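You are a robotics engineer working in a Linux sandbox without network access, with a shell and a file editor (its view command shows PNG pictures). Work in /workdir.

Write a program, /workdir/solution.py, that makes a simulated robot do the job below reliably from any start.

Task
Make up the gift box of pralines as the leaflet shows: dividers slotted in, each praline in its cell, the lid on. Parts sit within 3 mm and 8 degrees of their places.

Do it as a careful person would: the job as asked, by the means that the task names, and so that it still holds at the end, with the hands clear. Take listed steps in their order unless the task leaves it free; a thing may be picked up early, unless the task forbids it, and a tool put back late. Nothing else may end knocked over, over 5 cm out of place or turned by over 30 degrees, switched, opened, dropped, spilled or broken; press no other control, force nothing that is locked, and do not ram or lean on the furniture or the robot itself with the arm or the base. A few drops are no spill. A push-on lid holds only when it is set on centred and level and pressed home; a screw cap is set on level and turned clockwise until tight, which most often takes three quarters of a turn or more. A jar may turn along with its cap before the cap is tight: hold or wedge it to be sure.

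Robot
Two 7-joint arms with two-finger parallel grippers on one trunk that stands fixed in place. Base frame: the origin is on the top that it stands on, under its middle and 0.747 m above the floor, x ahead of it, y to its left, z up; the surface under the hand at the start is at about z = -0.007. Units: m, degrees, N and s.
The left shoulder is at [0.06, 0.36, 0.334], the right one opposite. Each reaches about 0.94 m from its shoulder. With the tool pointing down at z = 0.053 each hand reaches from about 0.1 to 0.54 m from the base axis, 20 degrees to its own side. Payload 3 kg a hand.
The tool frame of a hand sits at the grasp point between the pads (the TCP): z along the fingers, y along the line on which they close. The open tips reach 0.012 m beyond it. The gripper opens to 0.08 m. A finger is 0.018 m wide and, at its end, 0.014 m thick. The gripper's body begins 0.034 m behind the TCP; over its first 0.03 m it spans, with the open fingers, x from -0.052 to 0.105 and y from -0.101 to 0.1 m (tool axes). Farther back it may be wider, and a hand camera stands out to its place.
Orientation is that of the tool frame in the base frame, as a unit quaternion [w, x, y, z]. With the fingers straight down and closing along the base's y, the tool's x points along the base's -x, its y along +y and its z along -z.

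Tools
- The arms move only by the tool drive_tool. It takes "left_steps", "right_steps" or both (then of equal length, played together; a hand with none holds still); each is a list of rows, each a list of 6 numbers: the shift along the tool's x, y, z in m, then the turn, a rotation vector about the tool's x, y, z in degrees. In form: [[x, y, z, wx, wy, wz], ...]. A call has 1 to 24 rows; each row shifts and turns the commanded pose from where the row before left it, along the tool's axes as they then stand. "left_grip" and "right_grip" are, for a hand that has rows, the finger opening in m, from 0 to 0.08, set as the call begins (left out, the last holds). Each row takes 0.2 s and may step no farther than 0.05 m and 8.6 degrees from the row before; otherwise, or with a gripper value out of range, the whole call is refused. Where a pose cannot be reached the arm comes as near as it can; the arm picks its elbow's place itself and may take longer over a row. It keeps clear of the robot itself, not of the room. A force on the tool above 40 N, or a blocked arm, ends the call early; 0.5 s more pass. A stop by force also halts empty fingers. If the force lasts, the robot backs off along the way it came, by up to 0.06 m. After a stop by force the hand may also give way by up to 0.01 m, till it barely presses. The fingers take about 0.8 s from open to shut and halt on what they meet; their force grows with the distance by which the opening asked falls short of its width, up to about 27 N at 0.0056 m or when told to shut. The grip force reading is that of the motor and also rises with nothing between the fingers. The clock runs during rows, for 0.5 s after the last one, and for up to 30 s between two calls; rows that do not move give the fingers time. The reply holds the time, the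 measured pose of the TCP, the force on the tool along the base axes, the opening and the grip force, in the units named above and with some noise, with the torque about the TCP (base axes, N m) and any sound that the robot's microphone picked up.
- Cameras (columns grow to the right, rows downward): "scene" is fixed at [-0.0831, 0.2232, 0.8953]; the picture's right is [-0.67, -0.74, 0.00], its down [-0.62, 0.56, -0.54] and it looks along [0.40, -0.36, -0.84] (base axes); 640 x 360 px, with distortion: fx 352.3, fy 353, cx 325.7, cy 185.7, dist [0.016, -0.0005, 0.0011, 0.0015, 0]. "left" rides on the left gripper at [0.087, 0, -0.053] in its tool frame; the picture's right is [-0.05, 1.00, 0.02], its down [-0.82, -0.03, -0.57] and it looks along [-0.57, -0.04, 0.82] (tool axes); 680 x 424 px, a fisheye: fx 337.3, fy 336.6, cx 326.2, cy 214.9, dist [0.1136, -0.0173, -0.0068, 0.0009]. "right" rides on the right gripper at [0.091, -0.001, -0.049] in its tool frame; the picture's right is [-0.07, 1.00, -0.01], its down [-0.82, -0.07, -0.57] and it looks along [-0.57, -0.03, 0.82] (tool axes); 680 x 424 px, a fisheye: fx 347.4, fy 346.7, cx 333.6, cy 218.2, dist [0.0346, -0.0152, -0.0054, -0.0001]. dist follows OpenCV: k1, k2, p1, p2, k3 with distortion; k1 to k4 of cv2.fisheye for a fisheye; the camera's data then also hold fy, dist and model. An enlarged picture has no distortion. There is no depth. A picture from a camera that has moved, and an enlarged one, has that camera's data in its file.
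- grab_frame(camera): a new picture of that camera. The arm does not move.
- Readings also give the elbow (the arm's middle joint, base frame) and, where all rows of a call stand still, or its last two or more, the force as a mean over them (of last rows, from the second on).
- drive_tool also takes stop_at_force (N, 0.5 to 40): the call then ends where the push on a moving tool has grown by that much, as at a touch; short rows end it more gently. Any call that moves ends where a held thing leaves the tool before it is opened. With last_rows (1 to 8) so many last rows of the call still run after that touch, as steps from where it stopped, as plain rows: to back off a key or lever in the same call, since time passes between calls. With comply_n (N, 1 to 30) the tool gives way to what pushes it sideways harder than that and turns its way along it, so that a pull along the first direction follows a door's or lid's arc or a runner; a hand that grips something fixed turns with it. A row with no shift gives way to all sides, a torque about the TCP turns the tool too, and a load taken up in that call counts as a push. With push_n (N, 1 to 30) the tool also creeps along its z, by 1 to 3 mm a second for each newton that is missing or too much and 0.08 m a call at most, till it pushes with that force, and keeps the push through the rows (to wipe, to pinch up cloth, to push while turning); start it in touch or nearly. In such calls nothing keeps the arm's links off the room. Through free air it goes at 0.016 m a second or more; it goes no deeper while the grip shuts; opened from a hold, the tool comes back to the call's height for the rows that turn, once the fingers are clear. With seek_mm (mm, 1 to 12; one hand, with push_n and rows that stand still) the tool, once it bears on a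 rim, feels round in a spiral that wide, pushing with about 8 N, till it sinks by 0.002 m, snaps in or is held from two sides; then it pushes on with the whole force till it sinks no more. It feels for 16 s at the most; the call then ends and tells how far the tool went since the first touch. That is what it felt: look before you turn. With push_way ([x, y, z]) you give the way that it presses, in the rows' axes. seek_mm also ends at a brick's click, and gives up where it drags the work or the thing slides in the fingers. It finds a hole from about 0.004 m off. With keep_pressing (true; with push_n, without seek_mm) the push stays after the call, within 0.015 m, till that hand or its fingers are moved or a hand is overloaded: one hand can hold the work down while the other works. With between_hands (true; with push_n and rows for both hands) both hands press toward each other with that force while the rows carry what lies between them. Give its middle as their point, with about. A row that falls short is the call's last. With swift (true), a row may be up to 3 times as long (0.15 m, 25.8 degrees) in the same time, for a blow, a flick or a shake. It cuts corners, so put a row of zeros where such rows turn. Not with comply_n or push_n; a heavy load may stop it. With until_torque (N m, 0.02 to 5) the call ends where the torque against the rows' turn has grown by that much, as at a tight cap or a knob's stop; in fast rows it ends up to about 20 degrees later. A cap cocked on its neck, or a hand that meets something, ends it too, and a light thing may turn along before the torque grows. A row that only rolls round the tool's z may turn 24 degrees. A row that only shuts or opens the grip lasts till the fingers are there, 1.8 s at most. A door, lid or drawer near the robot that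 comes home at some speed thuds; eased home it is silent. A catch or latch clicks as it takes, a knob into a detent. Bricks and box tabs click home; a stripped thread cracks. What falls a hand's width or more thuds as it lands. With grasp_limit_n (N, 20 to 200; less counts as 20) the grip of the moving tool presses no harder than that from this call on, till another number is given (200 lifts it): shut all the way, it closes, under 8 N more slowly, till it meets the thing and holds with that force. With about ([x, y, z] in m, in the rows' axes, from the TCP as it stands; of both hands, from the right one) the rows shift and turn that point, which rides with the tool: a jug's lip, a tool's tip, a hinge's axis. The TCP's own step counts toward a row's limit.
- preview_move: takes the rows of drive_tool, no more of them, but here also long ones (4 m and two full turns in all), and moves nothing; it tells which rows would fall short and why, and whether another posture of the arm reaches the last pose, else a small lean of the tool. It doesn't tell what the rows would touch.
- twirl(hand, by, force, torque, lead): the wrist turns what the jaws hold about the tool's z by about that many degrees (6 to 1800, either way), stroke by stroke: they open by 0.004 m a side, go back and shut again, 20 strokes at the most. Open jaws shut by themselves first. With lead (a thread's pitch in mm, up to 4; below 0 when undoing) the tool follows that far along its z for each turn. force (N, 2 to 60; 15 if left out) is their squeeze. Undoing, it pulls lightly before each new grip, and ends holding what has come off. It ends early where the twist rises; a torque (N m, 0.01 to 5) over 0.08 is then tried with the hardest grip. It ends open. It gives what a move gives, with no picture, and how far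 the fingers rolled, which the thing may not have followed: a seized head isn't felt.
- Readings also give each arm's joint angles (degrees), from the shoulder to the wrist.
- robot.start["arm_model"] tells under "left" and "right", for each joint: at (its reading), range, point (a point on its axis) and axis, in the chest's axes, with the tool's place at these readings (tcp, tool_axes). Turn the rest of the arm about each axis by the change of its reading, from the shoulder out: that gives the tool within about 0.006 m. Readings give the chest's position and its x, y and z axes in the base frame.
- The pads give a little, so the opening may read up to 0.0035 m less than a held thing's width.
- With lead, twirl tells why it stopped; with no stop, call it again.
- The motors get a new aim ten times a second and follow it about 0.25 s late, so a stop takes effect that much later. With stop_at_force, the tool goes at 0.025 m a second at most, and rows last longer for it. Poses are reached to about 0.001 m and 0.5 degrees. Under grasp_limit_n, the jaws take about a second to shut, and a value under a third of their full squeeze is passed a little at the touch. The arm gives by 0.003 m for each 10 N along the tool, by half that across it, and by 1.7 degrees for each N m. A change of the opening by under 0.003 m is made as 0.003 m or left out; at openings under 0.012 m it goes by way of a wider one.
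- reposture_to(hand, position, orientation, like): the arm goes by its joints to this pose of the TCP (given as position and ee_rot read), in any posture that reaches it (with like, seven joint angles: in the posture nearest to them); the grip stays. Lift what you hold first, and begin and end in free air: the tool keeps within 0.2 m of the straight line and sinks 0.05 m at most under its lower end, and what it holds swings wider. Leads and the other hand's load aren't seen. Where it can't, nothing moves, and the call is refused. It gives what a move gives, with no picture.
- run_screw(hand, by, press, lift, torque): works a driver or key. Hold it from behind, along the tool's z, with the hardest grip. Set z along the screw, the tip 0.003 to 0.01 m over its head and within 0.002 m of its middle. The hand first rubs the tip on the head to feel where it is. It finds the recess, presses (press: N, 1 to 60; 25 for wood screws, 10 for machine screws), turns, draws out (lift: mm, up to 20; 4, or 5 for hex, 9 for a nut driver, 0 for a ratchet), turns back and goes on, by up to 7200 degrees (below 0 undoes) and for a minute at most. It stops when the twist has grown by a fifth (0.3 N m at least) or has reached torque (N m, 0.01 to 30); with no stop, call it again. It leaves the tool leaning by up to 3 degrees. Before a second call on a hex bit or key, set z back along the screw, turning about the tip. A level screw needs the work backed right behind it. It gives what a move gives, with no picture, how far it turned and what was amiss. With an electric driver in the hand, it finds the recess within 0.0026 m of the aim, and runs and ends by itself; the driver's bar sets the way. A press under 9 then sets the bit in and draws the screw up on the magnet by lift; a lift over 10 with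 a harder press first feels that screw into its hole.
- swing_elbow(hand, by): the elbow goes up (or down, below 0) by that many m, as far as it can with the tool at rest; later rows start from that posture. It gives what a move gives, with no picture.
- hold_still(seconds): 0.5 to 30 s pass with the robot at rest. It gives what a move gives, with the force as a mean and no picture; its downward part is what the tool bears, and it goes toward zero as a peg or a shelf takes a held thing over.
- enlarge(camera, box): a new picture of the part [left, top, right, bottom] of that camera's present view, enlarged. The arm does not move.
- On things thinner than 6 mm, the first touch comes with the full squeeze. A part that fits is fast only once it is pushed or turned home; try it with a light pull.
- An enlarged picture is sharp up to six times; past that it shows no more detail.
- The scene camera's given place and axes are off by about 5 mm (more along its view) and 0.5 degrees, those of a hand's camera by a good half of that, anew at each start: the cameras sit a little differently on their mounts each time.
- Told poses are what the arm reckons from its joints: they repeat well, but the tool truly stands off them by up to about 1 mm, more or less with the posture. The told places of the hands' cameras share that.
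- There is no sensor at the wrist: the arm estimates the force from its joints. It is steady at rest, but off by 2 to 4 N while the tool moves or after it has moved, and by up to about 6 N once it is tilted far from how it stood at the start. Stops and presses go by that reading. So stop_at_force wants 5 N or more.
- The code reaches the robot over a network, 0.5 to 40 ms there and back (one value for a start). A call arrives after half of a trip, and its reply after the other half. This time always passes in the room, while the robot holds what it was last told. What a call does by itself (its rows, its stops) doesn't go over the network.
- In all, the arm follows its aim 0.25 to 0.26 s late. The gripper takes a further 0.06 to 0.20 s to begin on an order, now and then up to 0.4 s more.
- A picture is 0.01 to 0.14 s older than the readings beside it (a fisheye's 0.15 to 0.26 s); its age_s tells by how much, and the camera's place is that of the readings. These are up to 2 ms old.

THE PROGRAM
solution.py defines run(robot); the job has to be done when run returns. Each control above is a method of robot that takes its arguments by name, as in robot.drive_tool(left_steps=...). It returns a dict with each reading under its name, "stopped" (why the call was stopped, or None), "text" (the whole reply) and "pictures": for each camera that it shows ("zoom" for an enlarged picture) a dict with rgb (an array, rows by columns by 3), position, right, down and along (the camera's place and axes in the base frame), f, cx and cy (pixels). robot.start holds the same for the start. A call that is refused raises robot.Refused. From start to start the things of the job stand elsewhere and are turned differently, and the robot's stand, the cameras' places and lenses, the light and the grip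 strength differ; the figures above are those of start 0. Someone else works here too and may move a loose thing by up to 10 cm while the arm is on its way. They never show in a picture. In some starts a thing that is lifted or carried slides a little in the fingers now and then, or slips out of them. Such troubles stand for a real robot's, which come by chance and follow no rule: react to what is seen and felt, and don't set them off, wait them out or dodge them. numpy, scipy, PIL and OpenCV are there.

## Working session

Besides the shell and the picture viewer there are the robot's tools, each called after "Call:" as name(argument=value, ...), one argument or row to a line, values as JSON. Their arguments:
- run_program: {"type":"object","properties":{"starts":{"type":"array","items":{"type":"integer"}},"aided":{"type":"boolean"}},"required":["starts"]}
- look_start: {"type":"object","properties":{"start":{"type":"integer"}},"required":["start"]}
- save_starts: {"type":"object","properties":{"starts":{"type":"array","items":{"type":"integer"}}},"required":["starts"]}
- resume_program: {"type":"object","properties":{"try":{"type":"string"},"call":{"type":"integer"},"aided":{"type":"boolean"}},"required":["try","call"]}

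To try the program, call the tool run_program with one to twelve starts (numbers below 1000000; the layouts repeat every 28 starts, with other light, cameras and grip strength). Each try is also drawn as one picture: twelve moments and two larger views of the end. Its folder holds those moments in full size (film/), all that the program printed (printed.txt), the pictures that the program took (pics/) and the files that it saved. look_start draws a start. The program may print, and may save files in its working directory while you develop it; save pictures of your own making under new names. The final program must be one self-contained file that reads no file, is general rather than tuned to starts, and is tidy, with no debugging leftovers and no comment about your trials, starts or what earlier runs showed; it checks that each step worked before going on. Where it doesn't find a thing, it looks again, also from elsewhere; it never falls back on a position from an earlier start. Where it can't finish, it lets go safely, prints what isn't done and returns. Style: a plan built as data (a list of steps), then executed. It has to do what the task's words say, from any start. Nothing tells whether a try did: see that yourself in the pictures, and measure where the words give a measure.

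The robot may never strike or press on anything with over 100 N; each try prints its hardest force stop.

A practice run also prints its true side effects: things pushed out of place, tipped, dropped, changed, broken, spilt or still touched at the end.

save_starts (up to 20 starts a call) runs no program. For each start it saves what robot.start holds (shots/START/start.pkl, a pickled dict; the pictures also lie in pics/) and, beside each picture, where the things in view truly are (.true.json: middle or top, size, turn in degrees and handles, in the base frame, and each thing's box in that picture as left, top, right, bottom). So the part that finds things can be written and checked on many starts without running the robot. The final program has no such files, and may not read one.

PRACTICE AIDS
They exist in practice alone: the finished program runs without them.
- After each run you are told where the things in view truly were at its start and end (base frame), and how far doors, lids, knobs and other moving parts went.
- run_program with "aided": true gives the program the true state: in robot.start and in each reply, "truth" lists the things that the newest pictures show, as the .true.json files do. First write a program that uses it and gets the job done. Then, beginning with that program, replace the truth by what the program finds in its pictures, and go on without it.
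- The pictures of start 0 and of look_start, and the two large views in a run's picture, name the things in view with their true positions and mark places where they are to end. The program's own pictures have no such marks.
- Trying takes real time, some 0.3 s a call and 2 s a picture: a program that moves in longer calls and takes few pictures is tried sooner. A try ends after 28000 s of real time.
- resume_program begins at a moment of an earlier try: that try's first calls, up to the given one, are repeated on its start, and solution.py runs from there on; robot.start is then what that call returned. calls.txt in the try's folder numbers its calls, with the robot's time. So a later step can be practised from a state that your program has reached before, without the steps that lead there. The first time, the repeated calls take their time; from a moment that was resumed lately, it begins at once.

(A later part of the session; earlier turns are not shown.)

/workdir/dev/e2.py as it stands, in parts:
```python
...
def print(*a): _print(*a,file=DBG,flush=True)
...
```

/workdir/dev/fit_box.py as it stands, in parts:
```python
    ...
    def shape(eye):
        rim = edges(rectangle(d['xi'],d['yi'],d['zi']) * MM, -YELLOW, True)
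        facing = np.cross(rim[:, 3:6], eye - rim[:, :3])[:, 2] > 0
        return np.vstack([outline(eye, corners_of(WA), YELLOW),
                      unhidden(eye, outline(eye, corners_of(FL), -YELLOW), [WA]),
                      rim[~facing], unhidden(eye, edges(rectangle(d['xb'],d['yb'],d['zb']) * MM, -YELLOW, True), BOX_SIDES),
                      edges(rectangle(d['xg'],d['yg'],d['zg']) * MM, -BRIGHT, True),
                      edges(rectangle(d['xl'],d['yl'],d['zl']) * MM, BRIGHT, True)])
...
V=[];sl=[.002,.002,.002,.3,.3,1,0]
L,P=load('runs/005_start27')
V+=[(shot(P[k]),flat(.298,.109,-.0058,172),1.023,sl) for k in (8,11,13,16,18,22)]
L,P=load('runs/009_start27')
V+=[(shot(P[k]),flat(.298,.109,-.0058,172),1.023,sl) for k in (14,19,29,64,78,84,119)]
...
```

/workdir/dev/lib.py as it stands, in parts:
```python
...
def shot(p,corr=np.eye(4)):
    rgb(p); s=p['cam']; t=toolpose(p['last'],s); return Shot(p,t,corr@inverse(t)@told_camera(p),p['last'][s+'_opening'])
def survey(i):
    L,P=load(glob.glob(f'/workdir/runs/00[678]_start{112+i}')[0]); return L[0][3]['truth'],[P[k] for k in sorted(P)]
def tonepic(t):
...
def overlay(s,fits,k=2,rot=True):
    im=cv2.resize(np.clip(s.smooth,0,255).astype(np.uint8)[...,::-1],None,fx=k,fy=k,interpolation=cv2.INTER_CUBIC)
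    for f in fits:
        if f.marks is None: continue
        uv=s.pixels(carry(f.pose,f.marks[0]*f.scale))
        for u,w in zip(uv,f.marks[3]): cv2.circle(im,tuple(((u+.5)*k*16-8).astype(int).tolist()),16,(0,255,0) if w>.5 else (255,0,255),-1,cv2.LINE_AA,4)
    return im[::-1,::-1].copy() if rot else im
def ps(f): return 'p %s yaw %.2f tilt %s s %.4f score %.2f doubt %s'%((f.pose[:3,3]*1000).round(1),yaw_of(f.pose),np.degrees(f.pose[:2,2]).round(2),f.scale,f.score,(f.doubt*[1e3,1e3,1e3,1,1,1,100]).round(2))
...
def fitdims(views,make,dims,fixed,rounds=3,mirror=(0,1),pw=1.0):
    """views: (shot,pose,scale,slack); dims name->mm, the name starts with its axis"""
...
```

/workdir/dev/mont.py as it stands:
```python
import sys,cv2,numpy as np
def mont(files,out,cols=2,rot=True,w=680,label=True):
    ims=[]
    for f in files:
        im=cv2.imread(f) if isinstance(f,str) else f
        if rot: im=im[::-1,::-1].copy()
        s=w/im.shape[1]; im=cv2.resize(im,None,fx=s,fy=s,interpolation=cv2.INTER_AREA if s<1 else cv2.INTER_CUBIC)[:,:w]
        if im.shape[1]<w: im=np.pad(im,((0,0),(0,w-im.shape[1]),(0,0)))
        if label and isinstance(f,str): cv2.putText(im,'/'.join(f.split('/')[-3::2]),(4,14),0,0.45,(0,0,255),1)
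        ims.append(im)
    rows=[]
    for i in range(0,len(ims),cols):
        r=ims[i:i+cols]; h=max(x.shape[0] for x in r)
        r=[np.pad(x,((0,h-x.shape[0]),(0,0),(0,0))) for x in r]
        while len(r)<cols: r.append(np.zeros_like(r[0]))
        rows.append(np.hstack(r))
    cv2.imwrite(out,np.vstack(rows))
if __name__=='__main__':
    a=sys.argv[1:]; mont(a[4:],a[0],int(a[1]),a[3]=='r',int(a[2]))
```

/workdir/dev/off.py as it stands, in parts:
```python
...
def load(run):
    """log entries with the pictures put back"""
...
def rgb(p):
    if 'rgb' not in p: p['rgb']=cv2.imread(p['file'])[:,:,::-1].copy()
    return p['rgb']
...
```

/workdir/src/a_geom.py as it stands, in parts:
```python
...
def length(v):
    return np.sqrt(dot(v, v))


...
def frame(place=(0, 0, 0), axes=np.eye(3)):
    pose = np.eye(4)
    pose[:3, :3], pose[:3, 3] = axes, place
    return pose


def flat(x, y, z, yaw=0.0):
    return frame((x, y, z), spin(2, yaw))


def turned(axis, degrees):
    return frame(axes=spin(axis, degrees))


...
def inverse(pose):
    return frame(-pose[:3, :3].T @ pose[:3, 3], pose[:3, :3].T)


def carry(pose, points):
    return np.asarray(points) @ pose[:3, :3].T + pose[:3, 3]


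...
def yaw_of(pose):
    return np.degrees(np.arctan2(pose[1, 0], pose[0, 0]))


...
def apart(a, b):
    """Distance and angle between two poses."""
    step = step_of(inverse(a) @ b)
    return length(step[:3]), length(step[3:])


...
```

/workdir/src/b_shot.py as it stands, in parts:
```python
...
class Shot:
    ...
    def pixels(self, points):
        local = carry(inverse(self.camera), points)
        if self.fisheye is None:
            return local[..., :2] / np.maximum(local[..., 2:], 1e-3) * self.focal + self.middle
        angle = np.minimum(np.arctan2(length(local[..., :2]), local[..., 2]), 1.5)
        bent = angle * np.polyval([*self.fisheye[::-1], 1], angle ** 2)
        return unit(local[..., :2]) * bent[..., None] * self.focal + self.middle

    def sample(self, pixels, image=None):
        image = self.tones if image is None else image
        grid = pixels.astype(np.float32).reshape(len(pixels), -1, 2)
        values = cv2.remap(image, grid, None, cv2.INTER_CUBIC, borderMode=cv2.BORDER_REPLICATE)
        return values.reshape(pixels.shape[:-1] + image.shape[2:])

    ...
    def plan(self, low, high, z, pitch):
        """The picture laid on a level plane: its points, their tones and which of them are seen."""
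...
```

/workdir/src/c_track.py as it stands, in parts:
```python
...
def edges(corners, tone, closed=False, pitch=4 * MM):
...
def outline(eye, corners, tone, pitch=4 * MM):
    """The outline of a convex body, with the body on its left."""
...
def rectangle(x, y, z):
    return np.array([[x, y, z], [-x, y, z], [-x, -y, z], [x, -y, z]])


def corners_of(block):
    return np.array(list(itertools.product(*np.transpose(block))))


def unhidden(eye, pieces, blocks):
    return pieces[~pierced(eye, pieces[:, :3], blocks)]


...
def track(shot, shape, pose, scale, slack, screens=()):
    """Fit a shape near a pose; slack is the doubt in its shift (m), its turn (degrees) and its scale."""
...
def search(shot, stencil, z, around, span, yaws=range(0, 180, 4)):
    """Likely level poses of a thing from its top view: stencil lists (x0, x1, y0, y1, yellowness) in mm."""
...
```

View /workdir/v/a.png

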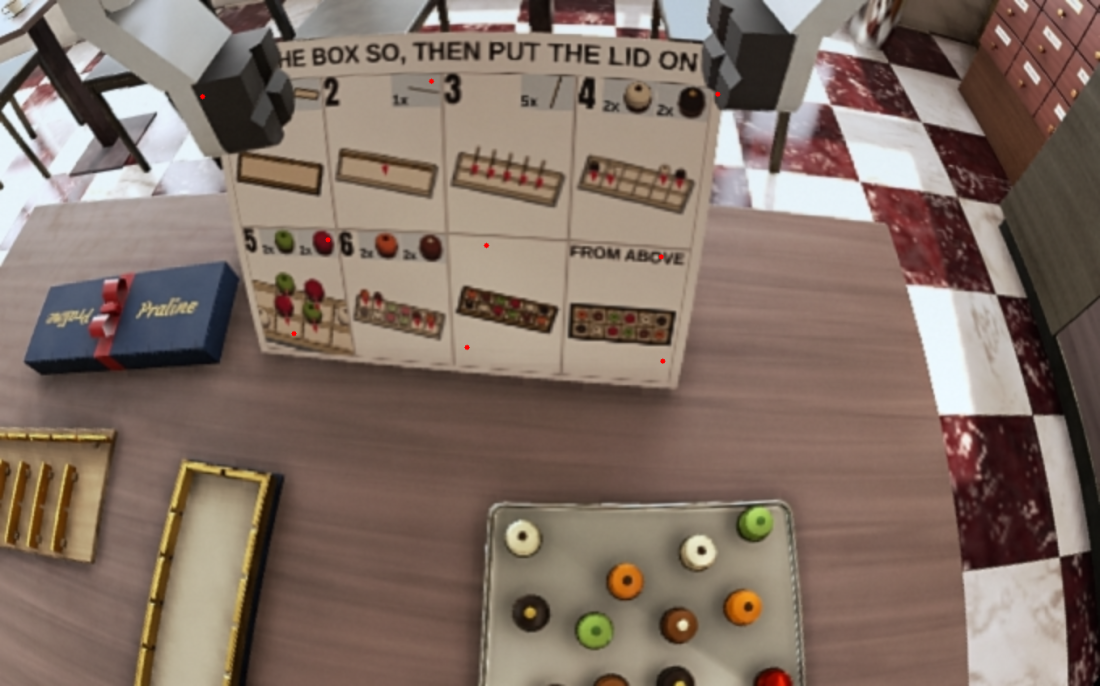

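```bash
cd /workdir; cat >> dev/lib.py <<'E'
def back(s,uv,z,pose=np.eye(4)):
    r=least_squares(lambda p: s.pixels(np.r_[p,z])-uv, s.eye[:2]+s.camera[:2,2]*.1); return carry(inverse(pose),np.r_[r.x,z])
E
cat > dev/x.py <<'E'
from lib import *
T,P=survey(27); s=shot(P[9]); pose=flat(.601,-.128,-.006,-99)
for u,v,z in ((261,351,0),(676,388,0),(500,33,.246),(700,42,.246)):
    print(back(s,np.array([679-u*680/1100,423-v*680/1100]),z-.006,pose))
u,t=np.meshgrid(np.arange(-220,220,.6),np.arange(1.1,-.1,-.6/255))
pts=np.stack([u,-87+t*63,t*246],-1)*MM
s=shot(P[10])
a=np.clip(s.sample(s.pixels(carry(pose,pts)),s.smooth),0,255).astype(np.uint8)[...,::-1].copy()
for x in range(-200,201,50): cv2.putText(a,'|%d'%x,(int((x+220)/.6)-2,a.shape[0]-5),0,.4,(0,0,255))
for t in range(0,101,10): cv2.putText(a,'-%d'%t,(0,int((1.1-t/100)*255/.6)+4),0,.4,(0,0,255))
L,P=load('runs/005_start27'); s=shot(P[25]); pose=flat(.398,.363,-.006,-90)
u,t=np.meshgrid(np.arange(-146.6,146.6,.4),np.arange(100,-100,-.4))
b=np.clip(s.sample(s.pixels(carry(pose,np.stack([u,t,0*t+7.4],-1)*MM*1.021)),s.smooth),0,255).astype(np.uint8)[...,::-1].copy()
for x in range(-120,121,20): cv2.putText(b,'|%d'%x,(int((x+146.6)/.4)-2,b.shape[0]-5),0,.4,(0,0,255))
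for t in range(-80,81,20): cv2.putText(b,'-%d'%t,(0,int((100-t)/.4)+4),0,.4,(0,0,255))
mont([a,b],'v/a.png',2,False,733)
E
python dev/x.py
```

```text
[-0.209  -0.0843  0.    ]
[ 0.193 -0.087  0.   ]
[0.0362 0.0586 0.246 ]
[0.1757 0.0612 0.246 ]
```

View /workdir/v/a.png

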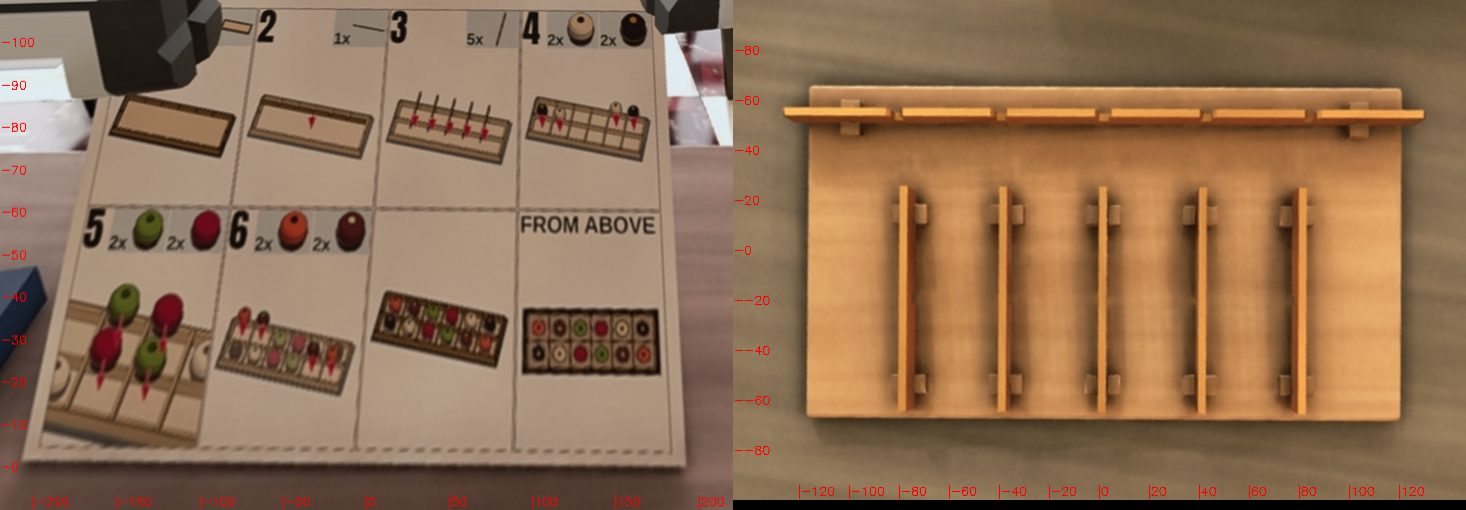

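```bash
cd /workdir; cat > dev/x.py <<'E'
from lib import *
T,P=survey(27); pose=flat(.601,-.128,-.006,-99)@flat(-.008,-.0855,0,-.4)@turned(0,60)
u,t=np.meshgrid(np.arange(-220,220,.7),np.arange(300,-15,-.7))
s=shot(P[10])
a=np.clip(s.sample(s.pixels(carry(pose,np.stack([u,t,0*t],-1)*MM)),s.smooth),0,255).astype(np.uint8)[...,::-1].copy()
for x in range(-200,201,50): cv2.putText(a,'|%d'%x,(int((x+220)/.7)-2,a.shape[0]-5),0,.4,(0,0,255))
for t in range(0,301,25): cv2.putText(a,'-%d'%t,(0,int((300-t)/.7)+4),0,.4,(0,0,255))
L,P=load('runs/009_start27'); s=shot(P[116])
b=rgb(P[116])[::-1,::-1,::-1][170:470,130:640]
mont([a,b.copy()],'v/a.png',2,False,640)
E
python dev/x.py
```

```text
(no output)
```

View /workdir/v/a.png

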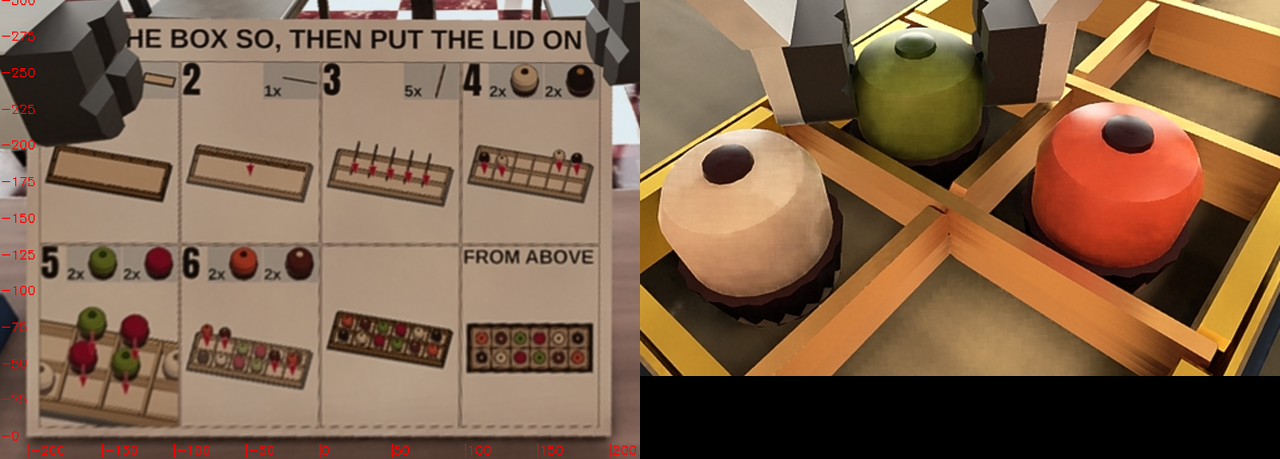

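```bash
cd /workdir; cat > src/d_shapes.py <<'E'
# ---------------------------------------------------------------- the things, at their usual size
# A thing's frame lies under its middle, with x along its length. Their common scale is measured.

def block(x, y, low, high):
    return np.array([[-x, -y, low], [x, y, high]]) * MM


def both_ways(blocks):
    return np.vstack([blocks, blocks * [-1, -1, 1]])


TIP = 12.4 * MM
RIM, FLOOR, CELL = 17.2 * MM, 3.6 * MM, 40 * MM
FLANGE, WALL = block(130.8, 50.8, 0, 3.8), block(126.65, 46.65, 3.8, 17.2)
BOX_SIDES = both_ways(np.array([[[120, -46, 3], [126, 46, 16.5]], [[-126, 40, 3], [126, 46, 16.5]]]) * MM)
BOX_STENCIL = [(-145, 145, -64, 64, 0), (-128, 128, -48, 48, 1), (-118, 118, -38, 38, 0.2)]
LONG, SHORT = block(123.3, 1.5, 0, 13.4), block(43.3, 1.5, 0, 13.4)
BOARD = block(118.5, 66, 0, 7.4)
RACK_SEATS = [flat(0, 52.9 * MM, 7.4 * MM)] + [flat(k * 38.1 * MM, -18.6 * MM, 7.4 * MM, 90) for k in range(-2, 3)]
RACK_STENCIL = [(-135, 135, -82, 82, 0), (-118, 118, -66, 66, 0.4)]
LID = block(130.8, 50.6, 0, 33.4)
KNOT, BOW = block(12, 6, 33.4, 51), block(11, 39, 33.4, 54.5)
LID_STENCIL = [(-150, 150, -70, 70, 1), (-132, 132, -52, 52, 0), (-11, 11, -52, 52, 1.2)]
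TRAY_FLOOR = 4 * MM
PRALINE = block(13, 13, 0, 25.7)
LEAFLET_FACE = turned(0, 60)
LEAFLET = np.array([[-200, 0, -4], [200, 287, 0]]) * MM


def box_shape(eye):
    lip = edges(rectangle(119.8, 39.7, 15.9) * MM, -YELLOW, True)
    return np.vstack([outline(eye, corners_of(WALL), YELLOW),
                      unhidden(eye, outline(eye, corners_of(FLANGE), -YELLOW), [WALL]),
                      lip[np.cross(lip[:, 3:6], eye - lip[:, :3])[:, 2] < 0],
                      unhidden(eye, edges(rectangle(119.8, 39.85, 4.5) * MM, -YELLOW, True), BOX_SIDES),
                      edges(rectangle(124.8, 44.8, 17.4) * MM, -BRIGHT, True),
                      edges(rectangle(123.95, 43.95, 17.4) * MM, BRIGHT, True)])


def divider_shape(body, seat=np.eye(4)):
    return lambda eye: outline(eye, carry(seat, corners_of(body)), YELLOW, 2 * MM)


def rack_shape(filled):
    dividers = [divider_shape(SHORT if k else LONG, RACK_SEATS[k]) for k in filled]
    return lambda eye: np.vstack([outline(eye, corners_of(BOARD), YELLOW), *(shape(eye)[::2] for shape in dividers)])


def rack_stencil(filled):
    bars = [np.sort(carry(RACK_SEATS[k], SHORT if k else LONG), 0) / MM for k in filled]
    return RACK_STENCIL + [(low[0] - 1, high[0] + 1, low[1] - 1, high[1] + 1, 1) for low, high in bars]


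def lid_shape(eye):
    side = np.sign(eye[1]) if abs(eye[1]) > 60 * MM else 0
    band = np.array([[10.6, -50.6, 1], [10.6, -50.6, 33.4], [10.6, -44, 33.4]]) * MM
    ribbon = np.vstack([edges(band * [x, y, 1], x * y * RED, pitch=2 * MM) for x in (1, -1) for y in (1, -1)])
    return np.vstack([unhidden(eye, outline(eye, corners_of(LID), -0.6 * (YELLOW + BRIGHT)), [BOW]),
                      unhidden(eye, ribbon, [LID, BOW])])


def rings(*sizes):
    a = np.radians(np.arange(0, 360, 12))
    return np.vstack([np.column_stack([r * np.cos(a), r * np.sin(a), np.full_like(a, z)]) for r, z in sizes]) * MM


CUP, SWEET, TOPPING = rings((11, 0), (13.7, 10)), rings((12.3, 10), (12.3, 19), (8, 23.5)), rings((3.3, 24.5))


def praline_shape(eye):
    cup, sweet = outline(eye, CUP, -BRIGHT), outline(eye, SWEET, ANY)
    return np.vstack([unhidden(eye, cup, [block(9, 9, 10, 23)]), sweet, outline(eye, TOPPING, ANY)[::2]])


def leaflet_shape(eye):
    drawings = [(-145, 180, -11), (-48, 180, -11), (48, 177, -11), (145, 178, -11), (-48, 54, -11), (48, 65, -11), (145, 60, 0)]
    return np.vstack([edges(carry(LEAFLET_FACE @ flat(0, 143.5 * MM, 0), rectangle(200, 143.5, 0) * MM), BRIGHT - YELLOW, True, 15 * MM),
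                      *(edges(carry(LEAFLET_FACE @ flat(x * MM, y * MM, 0, yaw), rectangle(42, 17, 0) * MM), -BRIGHT, True, 12 * MM)
                        for x, y, yaw in drawings)])


def pads_shape(opening):
    lines = [([[8.85, 9.6, -5.67], [8.85, 9.6, 9.54], [8.85, 1, 9.54]], -BRIGHT),
             ([[8.85, 13.1, 9.54], [8.85, 10.1, 9.54]], BRIGHT),
             ([[8.85, 1, -5.67], [8.85, 7.5, -5.67]], ANY),
             ([[-8.85, 1, -5.67], [-8.85, 7.5, -5.67]], ANY),
             ([[-8.85, 8.74, -5.67], [8.85, 8.74, -5.67]], -BRIGHT)]
    pad = np.vstack([edges(np.array(line) * MM + [0, opening / 2, 0], tone, pitch=0.7 * MM) for line, tone in lines])
    return lambda eye: np.vstack([pad, pad * [1, -1, 1, -1, 1, -1, 1, 1, 1]])


E
cat > dev/fit_things.py <<'E'
from lib import *
# lid
L,P=load('runs/005_start27')
def make(d):
    B=block(d['x'],d['y'],0,d['z'])
    def shape(eye):
        band = np.array([[d['xr'], -d['y'], 1], [d['xr'], -d['y'], d['z']], [d['xr'], -44, d['z']]]) * MM
        ribbon = np.vstack([edges(band * [x, y, 1], x * y * RED, pitch=2 * MM) for x in (1, -1) for y in (1, -1)])
        return np.vstack([unhidden(eye, outline(eye, corners_of(B), -0.6 * (YELLOW + BRIGHT)), [BOW]), unhidden(eye, ribbon, [B, BOW])])
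    return shape
V=[(shot(P[k]),flat(.5856,.2622,-.0058,-90.2),1.021,[.003,.003,.003,.3,.3,1,0]) for k in (37,38,41,44,48)]
D,F=fitdims(V,make,dict(x=130.8,y=50.6,z=33.4,xr=10.6),(),4)
for f in F: print(ps(f))
ims=[overlay(V[4][0],[F[4]],1)]
for k in (25,30,32,35):
    s=shot(P[k]); f=track(s,rack_shape(range(6)),flat(.398,.363,-.0058,-90),1.021,[.004,.004,.003,.3,.3,2,0]); print(ps(f))
    G=[track(s,divider_shape(SHORT if j else LONG),f.pose@frame(RACK_SEATS[j][:3,3]*1.021,RACK_SEATS[j][:3,:3]),1.021,[.002,.001,.0003,1,0,.3,0]) for j in range(6)]
    print('   ',[((inverse(f.pose)@g.pose)[:3,3]/1.021*1000).round(1).tolist()+[round(float(g.score),2)] for g in G])
ims.append(overlay(s,[f],1))
# pralines
L,P=load('runs/009_start27')
V=[(shot(P[k]),flat(x,y,z)) for k,x,y,z in ((69,.361,-.167,-.0018),(69,.305,-.17,-.0018),(69,.323,-.24,-.0018),(69,.289,-.215,-.0018),(75,.289,-.215,-.0018),(75,.323,-.24,-.0018),(73,.305,-.17,-.0018),(75,.361,-.167,.054))]
p=np.array([11,13.7,10,12.3,10,12.3,19,8,23.5,3.3,24.5]); p0=p.copy()
def bodies(p): return rings((p[0],0),(p[1],p[2])),rings((p[3],p[4]),(p[5],p[6]),(p[7],p[8])),rings((p[9],p[10]))
import lib
for it in range(4):
    lib.CUP,lib.SWEET,lib.TOPPING=bodies(p)
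    F=[track(s,praline_shape,q,1.021,[.004,.004,.003,.5,.5,0,0]) for s,q in V]
    def res(x):
        out=[(x[:11]-p0)/1.5]; Bs=bodies(x)
        for i,((s,q),f) in enumerate(zip(V,F)):
            pts,uv,n,w=f.marks; e=carry(inverse(f.pose),s.eye)/1.021
            pose=f.pose@frame(x[11+3*i:14+3*i]*MM)
            H=[cv2.convexHull(s.pixels(carry(pose,b*1.021)).astype(np.float32)) for b in Bs]
            H0=[cv2.convexHull(s.pixels(carry(f.pose,b*1.021)).astype(np.float32)) for b in bodies(p)]
            m=s.pixels(carry(f.pose,pts*1.021))
            out.append([np.sqrt(ww)*cv2.pointPolygonTest(H[np.argmin([abs(cv2.pointPolygonTest(h,tuple(mm),True)) for h in H0])],tuple(u),True) for u,ww,mm in zip(uv,w,m)])
            out.append(x[11+3*i:14+3*i]/1.)
            out.append([(pose[2,3]-q[2,3]+.001)*1000/.2])
        return np.concatenate(out)
    p=least_squares(res,np.r_[p,np.ones(3*len(V))*.1],diff_step=.01).x[:11]
print(p.round(2),[round(float(f.score),2) for f in F])
ims.append(overlay(V[0][0],F[:4],1))
mont(ims,'v/a.png',3,False,600)
E
python dev/fit_things.py
```

```text
x=131.49(0.50) y=50.65(0.19) z=32.15(0.24) xr=10.82(0.06) score [0.88 0.84 0.95 0.89 0.9 ]
p [585.6 262.   -7.7] yaw -90.03 tilt [ 0.04 -0.03] s 1.0210 score 0.88 doubt [0.17 0.17 0.34 0.28 0.21 0.08 0.  ]
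p [586.  262.3  -8.1] yaw -90.06 tilt [ 0.   -0.01] s 1.0210 score 0.84 doubt [0.18 0.14 0.32 0.3  0.23 0.06 0.  ]
p [588.6 262.1  -7.8] yaw -89.75 tilt [ 0.06 -0.16] s 1.0210 score 0.95 doubt [0.11 0.17 0.18 0.18 0.1  0.08 0.  ]
p [588.2 260.1  -7. ] yaw -89.84 tilt [-0.06 -0.16] s 1.0210 score 0.89 doubt [0.14 0.13 0.23 0.24 0.12 0.06 0.  ]
p [588.  262.6  -6.8] yaw -90.02 tilt [0.14 0.06] s 1.0210 score 0.90 doubt [0.11 0.12 0.23 0.24 0.13 0.07 0.  ]
p [395.9 362.3  -5.1] yaw -90.36 tilt [-0.06  0.34] s 1.0210 score 0.68 doubt [0.07 0.08 0.22 0.22 0.14 0.05 0.  ]
    [[0.1, 55.4, 7.4, 0.72], [-76.2, -17.9, 7.4, 0.69], [-38.2, -18.4, 7.4, 0.83], [-0.3, -18.9, 7.4, 0.83], [39.3, -18.6, 7.4, 0.77], [78.5, -17.9, 7.5, 0.72]]
p [396.7 362.4  -4.9] yaw -90.08 tilt [-0.08  0.14] s 1.0210 score 0.66 doubt [0.11 0.06 0.18 0.17 0.09 0.05 0.  ]
    [[-0.5, 54.6, 7.4, 0.76], [-76.3, -18.3, 7.4, 0.72], [-38.1, -18.2, 7.4, 0.72], [-0.1, -18.3, 7.4, 0.7], [38.1, -18.2, 7.4, 0.71], [75.8, -18.2, 7.5, 0.71]]
p [397.2 362.6  -5.3] yaw -90.19 tilt [ 0.08 -0.36] s 1.0210 score 0.68 doubt [0.09 0.07 0.19 0.19 0.1  0.05 0.  ]
    [[-0.3, 54.7, 7.4, 0.66], [-75.8, -18.6, 7.4, 0.81], [-38.1, -18.2, 7.4, 0.76], [0.0, -18.2, 7.4, 0.71], [38.0, -18.2, 7.4, 0.72], [76.2, -18.2, 7.4, 0.69]]
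p [396.7 363.1  -5.1] yaw -90.33 tilt [-0.06  0.19] s 1.0210 score 0.62 doubt [0.16 0.18 0.26 0.15 0.1  0.14 0.  ]
    [[0.0, 52.9, 7.4, 0.0], [-76.2, -18.6, 7.5, 0.7], [-38.1, -18.6, 7.5, 0.68], [0.0, -18.6, 7.4, 0.0], [38.1, -18.6, 7.4, 0.0], [76.2, -18.6, 7.4, 0.0]]
[11.99 13.98  9.04 12.45  9.05 12.51 19.14  7.76 22.94  3.57 24.95] [0.86, 0.74, 0.83, 0.84, 0.85, 0.84, 0.71, 0.6]
```

View /workdir/v/a.png

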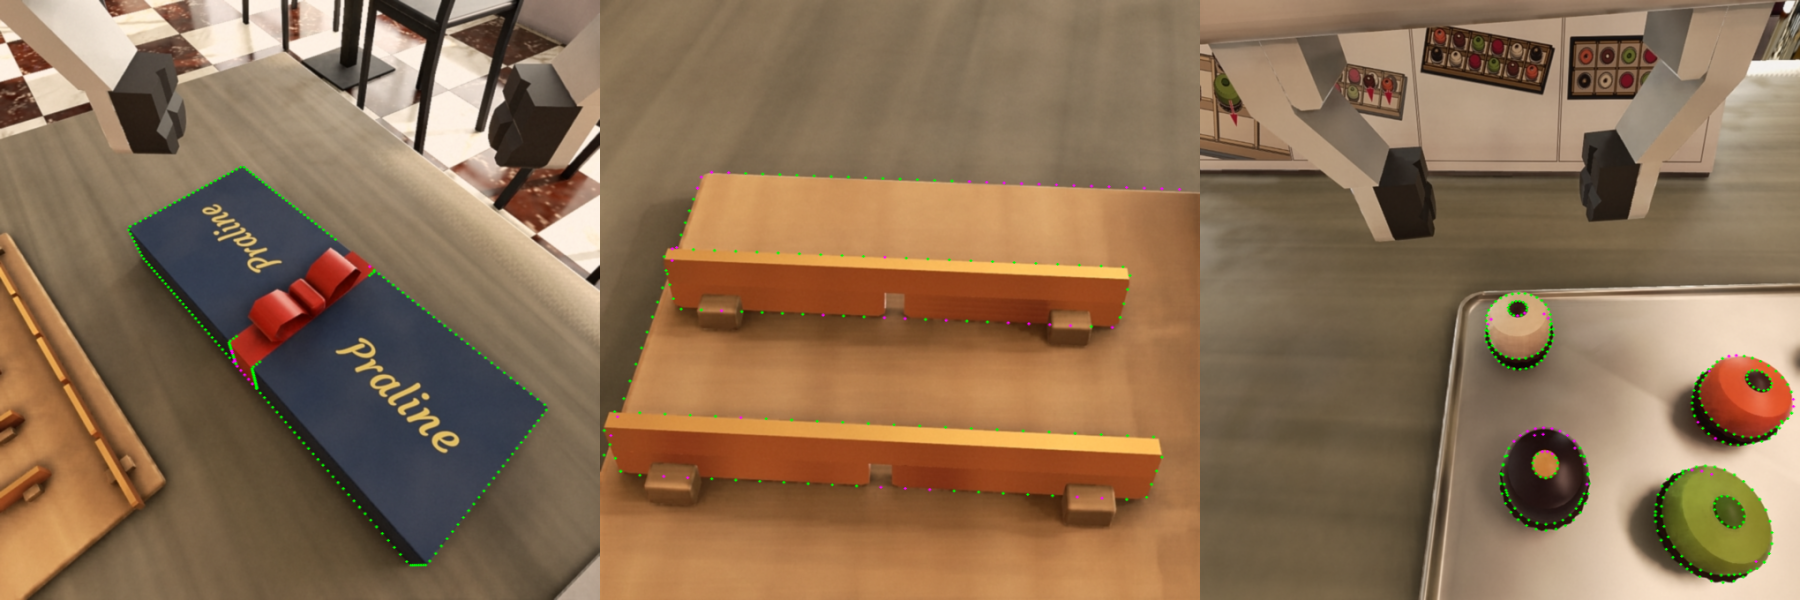

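```bash
cd /workdir; python - <<'E'
s=open('src/d_shapes.py').read()
s=s.replace("rings((11, 0), (13.7, 10)), rings((12.3, 10), (12.3, 19), (8, 23.5)), rings((3.3, 24.5))","rings((12, 0), (13.9, 9)), rings((12.45, 9), (12.45, 19.1), (7.8, 23)), rings((3.55, 25))")
s=s.replace("52.9 * MM","54.6 * MM").replace("-18.6 * MM","-18.2 * MM").replace("block(130.8, 50.6, 0, 33.4)","block(130.5, 50.4, 0, 32.4)").replace("[[10.6, -50.6, 1], [10.6, -50.6, 33.4], [10.6, -44, 33.4]]","[[10.8, -50.4, 1], [10.8, -50.4, 32.4], [10.8, -44, 32.4]]")
open('src/d_shapes.py','w').write(s)
E
cat > src/e_find.py <<'E'
# ---------------------------------------------------------------- finding things anew

def best_of(fits):
    return max(fits, key=lambda fit: fit.score, default=Fit(None, 1.0, 0.0, None, None))


def find_flat(shot, stencil, shape, height, table, scale, around, span, full_turn=False):
    """The best fit of a level thing anywhere within span of a place."""
    guesses = []
    for _, x, y, yaw in search(shot, stencil, table + height, around, span, range(0, 360 if full_turn else 180, 4)):
        guess = flat(x, y, table, yaw)
        if len(guesses) < 3 and all(np.any(np.greater(apart(guess, other), (0.02, 15))) for other in guesses):
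            guesses.append(guess)
    return best_of(track(shot, shape, guess, scale, [0.004, 0.004, 0.004, 0.3, 0.3, 2, 0.02]) for guess in guesses)


def find_leaflet(shot, table):
    fits = [track(shot, leaflet_shape, flat(x, y, table, -90), 1.0, [0.05, 0.04, 0, 0, 0, 12, 0])
            for x in (0.46, 0.58) for y in np.arange(-0.5, 0.3, 0.1)]
    fits = sorted(fits, key=lambda fit: -fit.marks[3].sum() if fit.marks else 0)[:4]
    return best_of(track(shot, leaflet_shape, fit.pose, 1.0, [0.01, 0.01, 0.003, 0.3, 0.3, 3, 0.03]) for fit in fits)


def round_spots(shot, z, around, span):
    """Places on a level plane that have edges all round at a praline's radius."""
    points, tones, seen = shot.plan(np.subtract(around[:2], span), np.add(around[:2], span), z, 2 * MM)
    slopes = [cv2.Sobel(tones, -1, *axis) for axis in ((1, 0), (0, 1))]
    merit = np.zeros(seen.shape)
    for a in np.radians(np.arange(0, 360, 22.5)):
        step = length(np.cos(a) * slopes[0] + np.sin(a) * slopes[1])
        edge = cv2.dilate(seen * step ** 2 / (step ** 2 + 0.5), np.ones((3, 3)))
        merit += np.roll(edge, np.rint([-6.5 * np.sin(a), -6.5 * np.cos(a)]).astype(int), (0, 1)) / 16
    merit = cv2.GaussianBlur(merit, (0, 0), 1)
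    peaks = (merit == cv2.dilate(merit, np.ones((15, 15)))) & (merit > 0.5) & seen
    return points[peaks][np.argsort(-merit[peaks])][:30]


def praline_tones(shot, pose, scale):
    """The tones of a praline's shoulder and of the dot on its top."""
    shoulder, top = rings((6.5, 23.3), (9, 22), (11, 20.2)), rings((0.7, 25.4), (1.6, 25.4))
    return np.concatenate([np.median(shot.sample(shot.pixels(carry(pose, scale * part))), 0) for part in (shoulder, top)])


def find_pralines(shot, floor, scale, around, span):
    fits = [track(shot, praline_shape, flat(x, y, floor), scale, [0.003, 0.003, 0.001, 0, 0, 0, 0.02])
            for x, y, _ in round_spots(shot, floor + 12 * MM, around, span)]
    return [fit for fit in fits if fit.score > 0.4]


E
cat > dev/t_survey.py <<'E'
from lib import *
from multiprocessing import Pool
def one(i):
    cv2.setNumThreads(1)
    T,P=survey(i); C={}
    for k in (2,5):
        s=shot(P[k]); s.screens=[]; f=track(s,pads_shape(.08),s.tool,1,[.004,.003,.004,.3,.3,.3,0]); C[P[k]['cam']]=inverse(f.pose)@s.tool
    S=lambda k: shot(P[k],C[P[k]['cam']])
    tb=[t for t in T if 'box' in t['name']][0]; tl=[t for t in T if 'long gold' in t['name']][0]
    z=tb['foot_top_z'][0]; sc=tb['size'][0]/.2625; t0=time.time()
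    b=find_flat(S(7),BOX_STENCIL,box_shape,.012,-.005,1,(.3,0),.3); t1=time.time()
    r=find_flat(S(0),rack_stencil(range(6)),rack_shape(range(6)),.014,z,sc,(.3,.3),.33,True); t2=time.time()
    l=[find_flat(S(k),LID_STENCIL,lid_shape,.03,z,sc,(.5,.3),.3) for k in (0,7)]; t3=time.time()
    e=find_leaflet(S(9),z); t4=time.time()
    s=S(3); s.screens.append((e.pose@LEAFLET_FACE,[LEAFLET*1.05])); pr=find_pralines(s,z+.004,sc,(.3,-.3),.38)
    tp=[t for t in T if t['name'].endswith(' praline')]
    rec=[]
    for f in pr:
        d=[length(f.pose[:2,3]-t['centre'][:2]) for t in tp]; j=np.argmin(d)
        rec.append((tp[j]['name'].split()[0] if d[j]<.01 else '?',d[j],f.score,praline_tones(s,f.pose,f.scale),f.pose))
    lg=carry(r.pose,RACK_SEATS[0][:3,3]*r.scale)
    txt='%2d box %.2f %4.1f rack %.2f %4.1f lid %.2f %.2f %4.1f leaf %.2f s%.2f (%.2f %.2f %4.0f) pral %d/%d err %.1f min %.2f others %s'%(i,b.score,1e3*length(b.pose[:2,3]-tb['centre'][:2]),r.score,1e3*length(lg[:2]-tl['centre'][:2]),l[0].score,l[1].score,1e3*apart(l[0].pose,l[1].pose)[0],e.score,e.scale/sc,*e.pose[:2,3],yaw_of(e.pose),sum(x[0]!='?' for x in rec),len(tp),1e3*max(x[1] for x in rec if x[0]!='?'),min(x[2] for x in rec if x[0]!='?'),' '.join('%d'%(100*v) for v in sorted([x[2] for x in rec if x[0]=='?'])[::-1]))
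    if i==0: txt+=' t %s'%np.diff([t0,t1,t2,t3,t4,time.time()]).round(1)
    return txt,dict(z=z,scale=sc,box=flat(*tb['centre'][:2],z,tb['yaw']),rack=r.pose,lid=best_of(l).pose,leaflet=e.pose,pralines=rec)
if __name__=='__main__':
    R=Pool(2).map(one,range(28))
    for t,_ in R: print(t)
    pickle.dump([d for _,d in R],open('dev/layouts.pkl','wb'))
E
time OMP_NUM_THREADS=1 python dev/t_survey.py
```

```text
multiprocessing.pool.RemoteTraceback: 
"""
Traceback (most recent call last):
  File "/workdir/dev/t_survey.py", line 9, in one
    tb=[t for t in T if 'box' in t['name']][0]; tl=[t for t in T if 'long gold' in t['name']][0]
                                                   ~~~~~~~~~~~~~~~~~~~~~~~~~~~~~~~~~~~~~~~~~~^^^
IndexError: list index out of range
"""

The above exception was the direct cause of the following exception:

Traceback (most recent call last):
  File "/workdir/dev/t_survey.py", line 26, in <module>
    R=Pool(2).map(one,range(28))
IndexError: list index out of range

real	0m54.846s
user	1m38.819s
sys	0m5.949s
```

```bash
cd /workdir; python - <<'E'
s=open('dev/lib.py').read()
s=s.replace("return L[0][3]['truth'],","return list({(t['name'],tuple(t['centre'])):t for e in L for t in e[3].get('truth',[])}.values()),")
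s="import os; os.environ['OMP_NUM_THREADS']=os.environ['OPENBLAS_NUM_THREADS']='1'\n"+s
open('dev/lib.py','w').write(s)
E
time python dev/t_survey.py 2>&1 | tail -29
```

```text
 0 box 0.55  1.2 rack 0.74  3.0 lid 0.66 0.74 165.5 leaf 0.65 s0.95 (0.58 -0.34  -79) pral 9/9 err 5.5 min 0.72 others 92 88 86 64 54 50 49 48 47 47 46 46 46 44 44 44 44 42 41 40 t [0.5 0.7 0.8 1.5 0.6]
 1 box 0.55  0.6 rack 0.63  2.5 lid 0.88 0.87  1.7 leaf 0.56 s1.15 (0.53 0.03  -90) pral 9/11 err 10.0 min 0.70 others 90 84 78 61 59 58 54 54 54 54 53 53 52 51 51 50 48 47 47 47 42
 2 box 0.52  4.3 rack 0.63  3.4 lid 0.95 0.91  2.3 leaf 0.60 s1.00 (0.45 -0.15  -94) pral 10/10 err 4.8 min 0.65 others 89 88 64 61 61 61 60 59 58 58 56 55 55 54 54 52 51 47 46 45
 3 box 0.59  0.8 rack 0.73  2.2 lid 0.92 0.88  0.9 leaf 0.62 s0.96 (0.51 -0.17  -84) pral 9/9 err 4.1 min 0.59 others 89 89 84 46 45 43 42 42
 4 box 0.57  1.7 rack 0.54  1.1 lid 0.87 0.91  1.8 leaf 0.58 s1.00 (0.49 -0.10  -90) pral 9/9 err 3.3 min 0.75 others 87 86 85 61 60 57 57 56 56 54 54 54 54 51 50 50 48 48 45 45 41
 5 box 0.62  1.0 rack 0.72  3.5 lid 0.88 0.86  0.7 leaf 0.60 s0.97 (0.55 -0.18  -78) pral 9/9 err 2.9 min 0.67 others 92 84 77 54 51 50 49 42 42 41 40
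 6 box 0.51  3.9 rack 0.69  3.6 lid 0.91 0.90  0.6 leaf 0.63 s1.04 (0.51 -0.28  -70) pral 9/9 err 4.0 min 0.69 others 91 89 83 62 57 52 48 47 47 46 45 45 44 43 42 42 41 41 40
 7 box 0.57  5.5 rack 0.60  4.5 lid 0.89 0.90  1.9 leaf 0.59 s0.99 (0.54 -0.20 -100) pral 9/9 err 3.2 min 0.62 others 94 91 88 59 59 56 53 50 50 47 46 46 45 43 43 42 41
 8 box 0.58  2.7 rack 0.63  3.2 lid 0.93 0.91  1.3 leaf 0.60 s1.02 (0.48 -0.12 -100) pral 9/9 err 6.5 min 0.69 others 88 86 83 61 59 58 58 57 56 55 55 55 55 54 53 52 52 51 51 46
 9 box 0.56  3.9 rack 0.67  2.6 lid 0.86 0.92  2.1 leaf 0.60 s1.09 (0.52 -0.22  -89) pral 9/9 err 4.7 min 0.67 others 90 87 82 59 54 53 53 52 52 49 49 48 42 42 41 41
10 box 0.59  2.6 rack 0.59  2.4 lid 0.93 0.90  3.0 leaf 0.58 s1.15 (0.52 -0.07  -99) pral 8/9 err 9.8 min 0.62 others 88 83 76 71 67 63 59 59 59 58 57 55 54 54 54 53 52 52 49 49 49 48
11 box 0.51  2.8 rack 0.47  3.7 lid 0.93 0.88  1.1 leaf 0.47 s1.06 (0.54 -0.03 -101) pral 9/9 err 3.2 min 0.65 others 90 88 83 62 58 55 54 54 54 53 52 51 51 51 51 50 49 48 46 45 42
12 box 0.53  2.1 rack 0.58  0.9 lid 0.82 0.93  2.6 leaf 0.58 s1.05 (0.52 -0.09  -88) pral 9/9 err 3.6 min 0.55 others 89 76 74 62 56 54 53 51 50 49 48 48 48 48 45 45 42 42 40
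13 box 0.59  3.5 rack 0.70  1.2 lid 0.93 0.84  3.7 leaf 0.36 s1.12 (0.49 -0.02 -121) pral 9/9 err 5.0 min 0.78 others 87 81 80 61 61 60 60 59 58 58 57 56 55 54 54 53 53 52 51 51 49
14 box 0.60  5.4 rack 0.55  2.4 lid 0.93 0.90  1.7 leaf 0.58 s1.07 (0.53 -0.09  -96) pral 9/9 err 5.4 min 0.69 others 89 82 80 65 59 59 57 56 56 55 54 53 52 51 51 51 50 49 48 44 44
15 box 0.58  2.1 rack 0.65  2.9 lid 0.89 0.90  1.0 leaf 0.66 s1.03 (0.48 -0.02  -89) pral 9/9 err 2.2 min 0.73 others 89 84 79 64 59 58 55 54 54 54 53 53 53 52 52 51 51 50 47 47 44
16 box 0.56  2.0 rack 0.58  3.7 lid 0.92 0.83  6.3 leaf 0.64 s1.08 (0.49 -0.40  -91) pral 9/9 err 1.8 min 0.75 others 92 91 85 67 57 57 55 53 53 52 51 51 51 50 50 48 47
17 box 0.57  1.4 rack 0.69  3.0 lid 0.89 0.90  0.8 leaf 0.58 s1.07 (0.53 -0.14  -83) pral 9/9 err 7.4 min 0.70 others 93 87 84 63 54 54 54 53 51 48 48 46 45 45 45 45 44 44 42 40 40
18 box 0.58  3.5 rack 0.69  0.6 lid 0.92 0.82  2.0 leaf 0.63 s0.99 (0.55 -0.23  -86) pral 9/9 err 3.3 min 0.60 others 89 80 71 50 49 45
19 box 0.60  2.8 rack 0.61  1.5 lid 0.82 0.89  1.9 leaf 0.55 s1.09 (0.51 -0.25  -99) pral 9/9 err 6.2 min 0.57 others 92 85 81 52 49 49 49 48 46 45 44 40
20 box 0.63  4.1 rack 0.71  0.4 lid 0.88 0.87  4.1 leaf 0.59 s1.15 (0.51 -0.19  -77) pral 9/9 err 4.2 min 0.59 others 92 89 88 64 57 52 51 44 44 43 42 41 41 40
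21 box 0.59  6.2 rack 0.68  2.2 lid 0.47 0.87 162.2 leaf 0.65 s1.08 (0.54 -0.20  -91) pral 9/9 err 4.2 min 0.67 others 91 84 81 57 57 57 55 53 51 51 49 45 44 44 43 43 42 42 41 40
22 box 0.58  4.9 rack 0.73  2.3 lid 0.83 0.79  0.8 leaf 0.57 s1.09 (0.50 -0.25 -108) pral 9/9 err 3.7 min 0.70 others 91 90 84 54 51 49 48 48 47 45 44 42 42 41 40 40
23 box 0.60  4.1 rack 0.53  2.6 lid 0.85 0.85  2.3 leaf 0.63 s1.10 (0.57 -0.20  -76) pral 9/9 err 4.0 min 0.73 others 89 85 82 56 49 48 47 47 47 44 44 43 42 40
24 box 0.62  1.6 rack 0.70  1.5 lid 0.92 0.88  2.4 leaf 0.63 s1.08 (0.55 -0.32  -86) pral 9/9 err 2.5 min 0.72 others 91 90 89 62 61 48 47 45 45 45 45 43 43 42 41 41 41 40
25 box 0.47  3.1 rack 0.65  3.9 lid 0.80 0.90  1.0 leaf 0.55 s1.00 (0.50 -0.04  -89) pral 11/11 err 5.0 min 0.62 others 76 55 53 53 51 51 51 50 50 47 47 46 44 44 44 42 40
26 box 0.58  1.1 rack 0.63  0.4 lid 0.41 0.86 143.3 leaf 0.59 s1.06 (0.53 -0.18  -87) pral 9/9 err 3.3 min 0.64 others 89 84 78 57 55 54 53 52 51 49 48 46 45 44 42 42 41
27 box 0.51  4.6 rack 0.63  4.0 lid 0.32 0.90 173.9 leaf 0.61 s0.97 (0.52 -0.11  -99) pral 9/9 err 7.5 min 0.65 others 90 84 80 67 57 57 53 52 51 51 51 51 50 50 49 46 46 44 42 41 40
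real	1m4.278s
user	1m45.343s
sys	0m6.646s
```

```bash
cd /workdir; cat > dev/x.py <<'E'
from lib import *
LY=pickle.load(open('dev/layouts.pkl','rb'))
col=dict(dark=(0,0,0),white=(200,200,0),cherry=(0,0,255),pistachio=(0,180,0),milk=(40,80,140),orange=(0,160,255)); col['?']=(220,180,220)
ims=[np.full((450,450,3),255,np.uint8) for _ in range(4)]
A={}
for i,d in enumerate(LY):
    T,P=survey(i); s=shot(P[5]); s.screens=[]; f=track(s,pads_shape(.08),s.tool,1,[.004,.003,.004,.3,.3,.3,0])
    s=shot(P[3],inverse(f.pose)@s.tool)
    pts=np.array([[8.85,sg*(40+y),z] for sg in (1,-1) for y,z in ((12,-4),(12,0),(12,4),(14,-9),(18,-14))])*MM
    w=np.median(s.sample(s.pixels(carry(s.tool,pts))),0)
    if i<8: print(w.round(2),end='')
    for k,dd,sc,t,pose in sorted(d['pralines'],key=lambda r:r[0]!='?'):
        b=t[:3]-w; o=t[3:]-t[:3]
        A.setdefault(k,[]).append(np.r_[t[:3],b,o])
        for im,(x,y) in zip(ims,((t[1],t[2]),(b[1],b[2]),(t[0]-4.3,o[0]+.5),(o[1]+.5,o[2]+.5))): cv2.circle(im,(int(120+x*190),int(330-y*190)),2 if k=='?' else 3,col[k],-1)
print()
for k,v in A.items(): print(k,np.median(v,0).round(2),np.std(v,0).round(2))
mont(ims,'v/a.png',4,False,450)
E
python dev/x.py
```

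```text
[5.55 0.09 0.13][5.23 0.02 0.12][5.28 0.12 0.1 ][ 5.45 -0.02  0.06][5.43 0.08 0.18][5.43 0.   0.1 ][5.44 0.06 0.08][5.46 0.03 0.01]
? [ 4.54  0.28  0.42 -0.83  0.22  0.32 -0.01 -0.    0.01] [0.37 0.2  0.23 0.36 0.19 0.23 0.43 0.14 0.16]
cherry [ 4.18  1.24  0.62 -1.22  1.17  0.49 -0.13  0.2   0.03] [0.14 0.16 0.22 0.14 0.15 0.21 0.35 0.27 0.13]
dark [ 4.08  0.21  0.25 -1.3   0.15  0.14  1.13 -0.02  0.31] [0.17 0.06 0.07 0.13 0.04 0.06 0.11 0.04 0.05]
milk [ 4.59  0.43  0.49 -0.8   0.38  0.36  0.9  -0.36 -0.3 ] [0.14 0.07 0.12 0.1  0.06 0.11 0.06 0.06 0.1 ]
orange [ 5.    0.5   0.79 -0.43  0.44  0.67 -0.77  0.09 -0.03] [0.14 0.09 0.18 0.07 0.07 0.18 0.1  0.06 0.12]
pistachio [ 5.1  -0.04  0.6  -0.32 -0.12  0.46 -0.43 -0.08  0.09] [0.15 0.06 0.1  0.09 0.03 0.09 0.05 0.02 0.08]
white [ 5.48  0.07  0.18  0.04  0.01  0.07 -0.98  0.11  0.16] [0.13 0.05 0.06 0.07 0.03 0.05 0.18 0.05 0.09]
```

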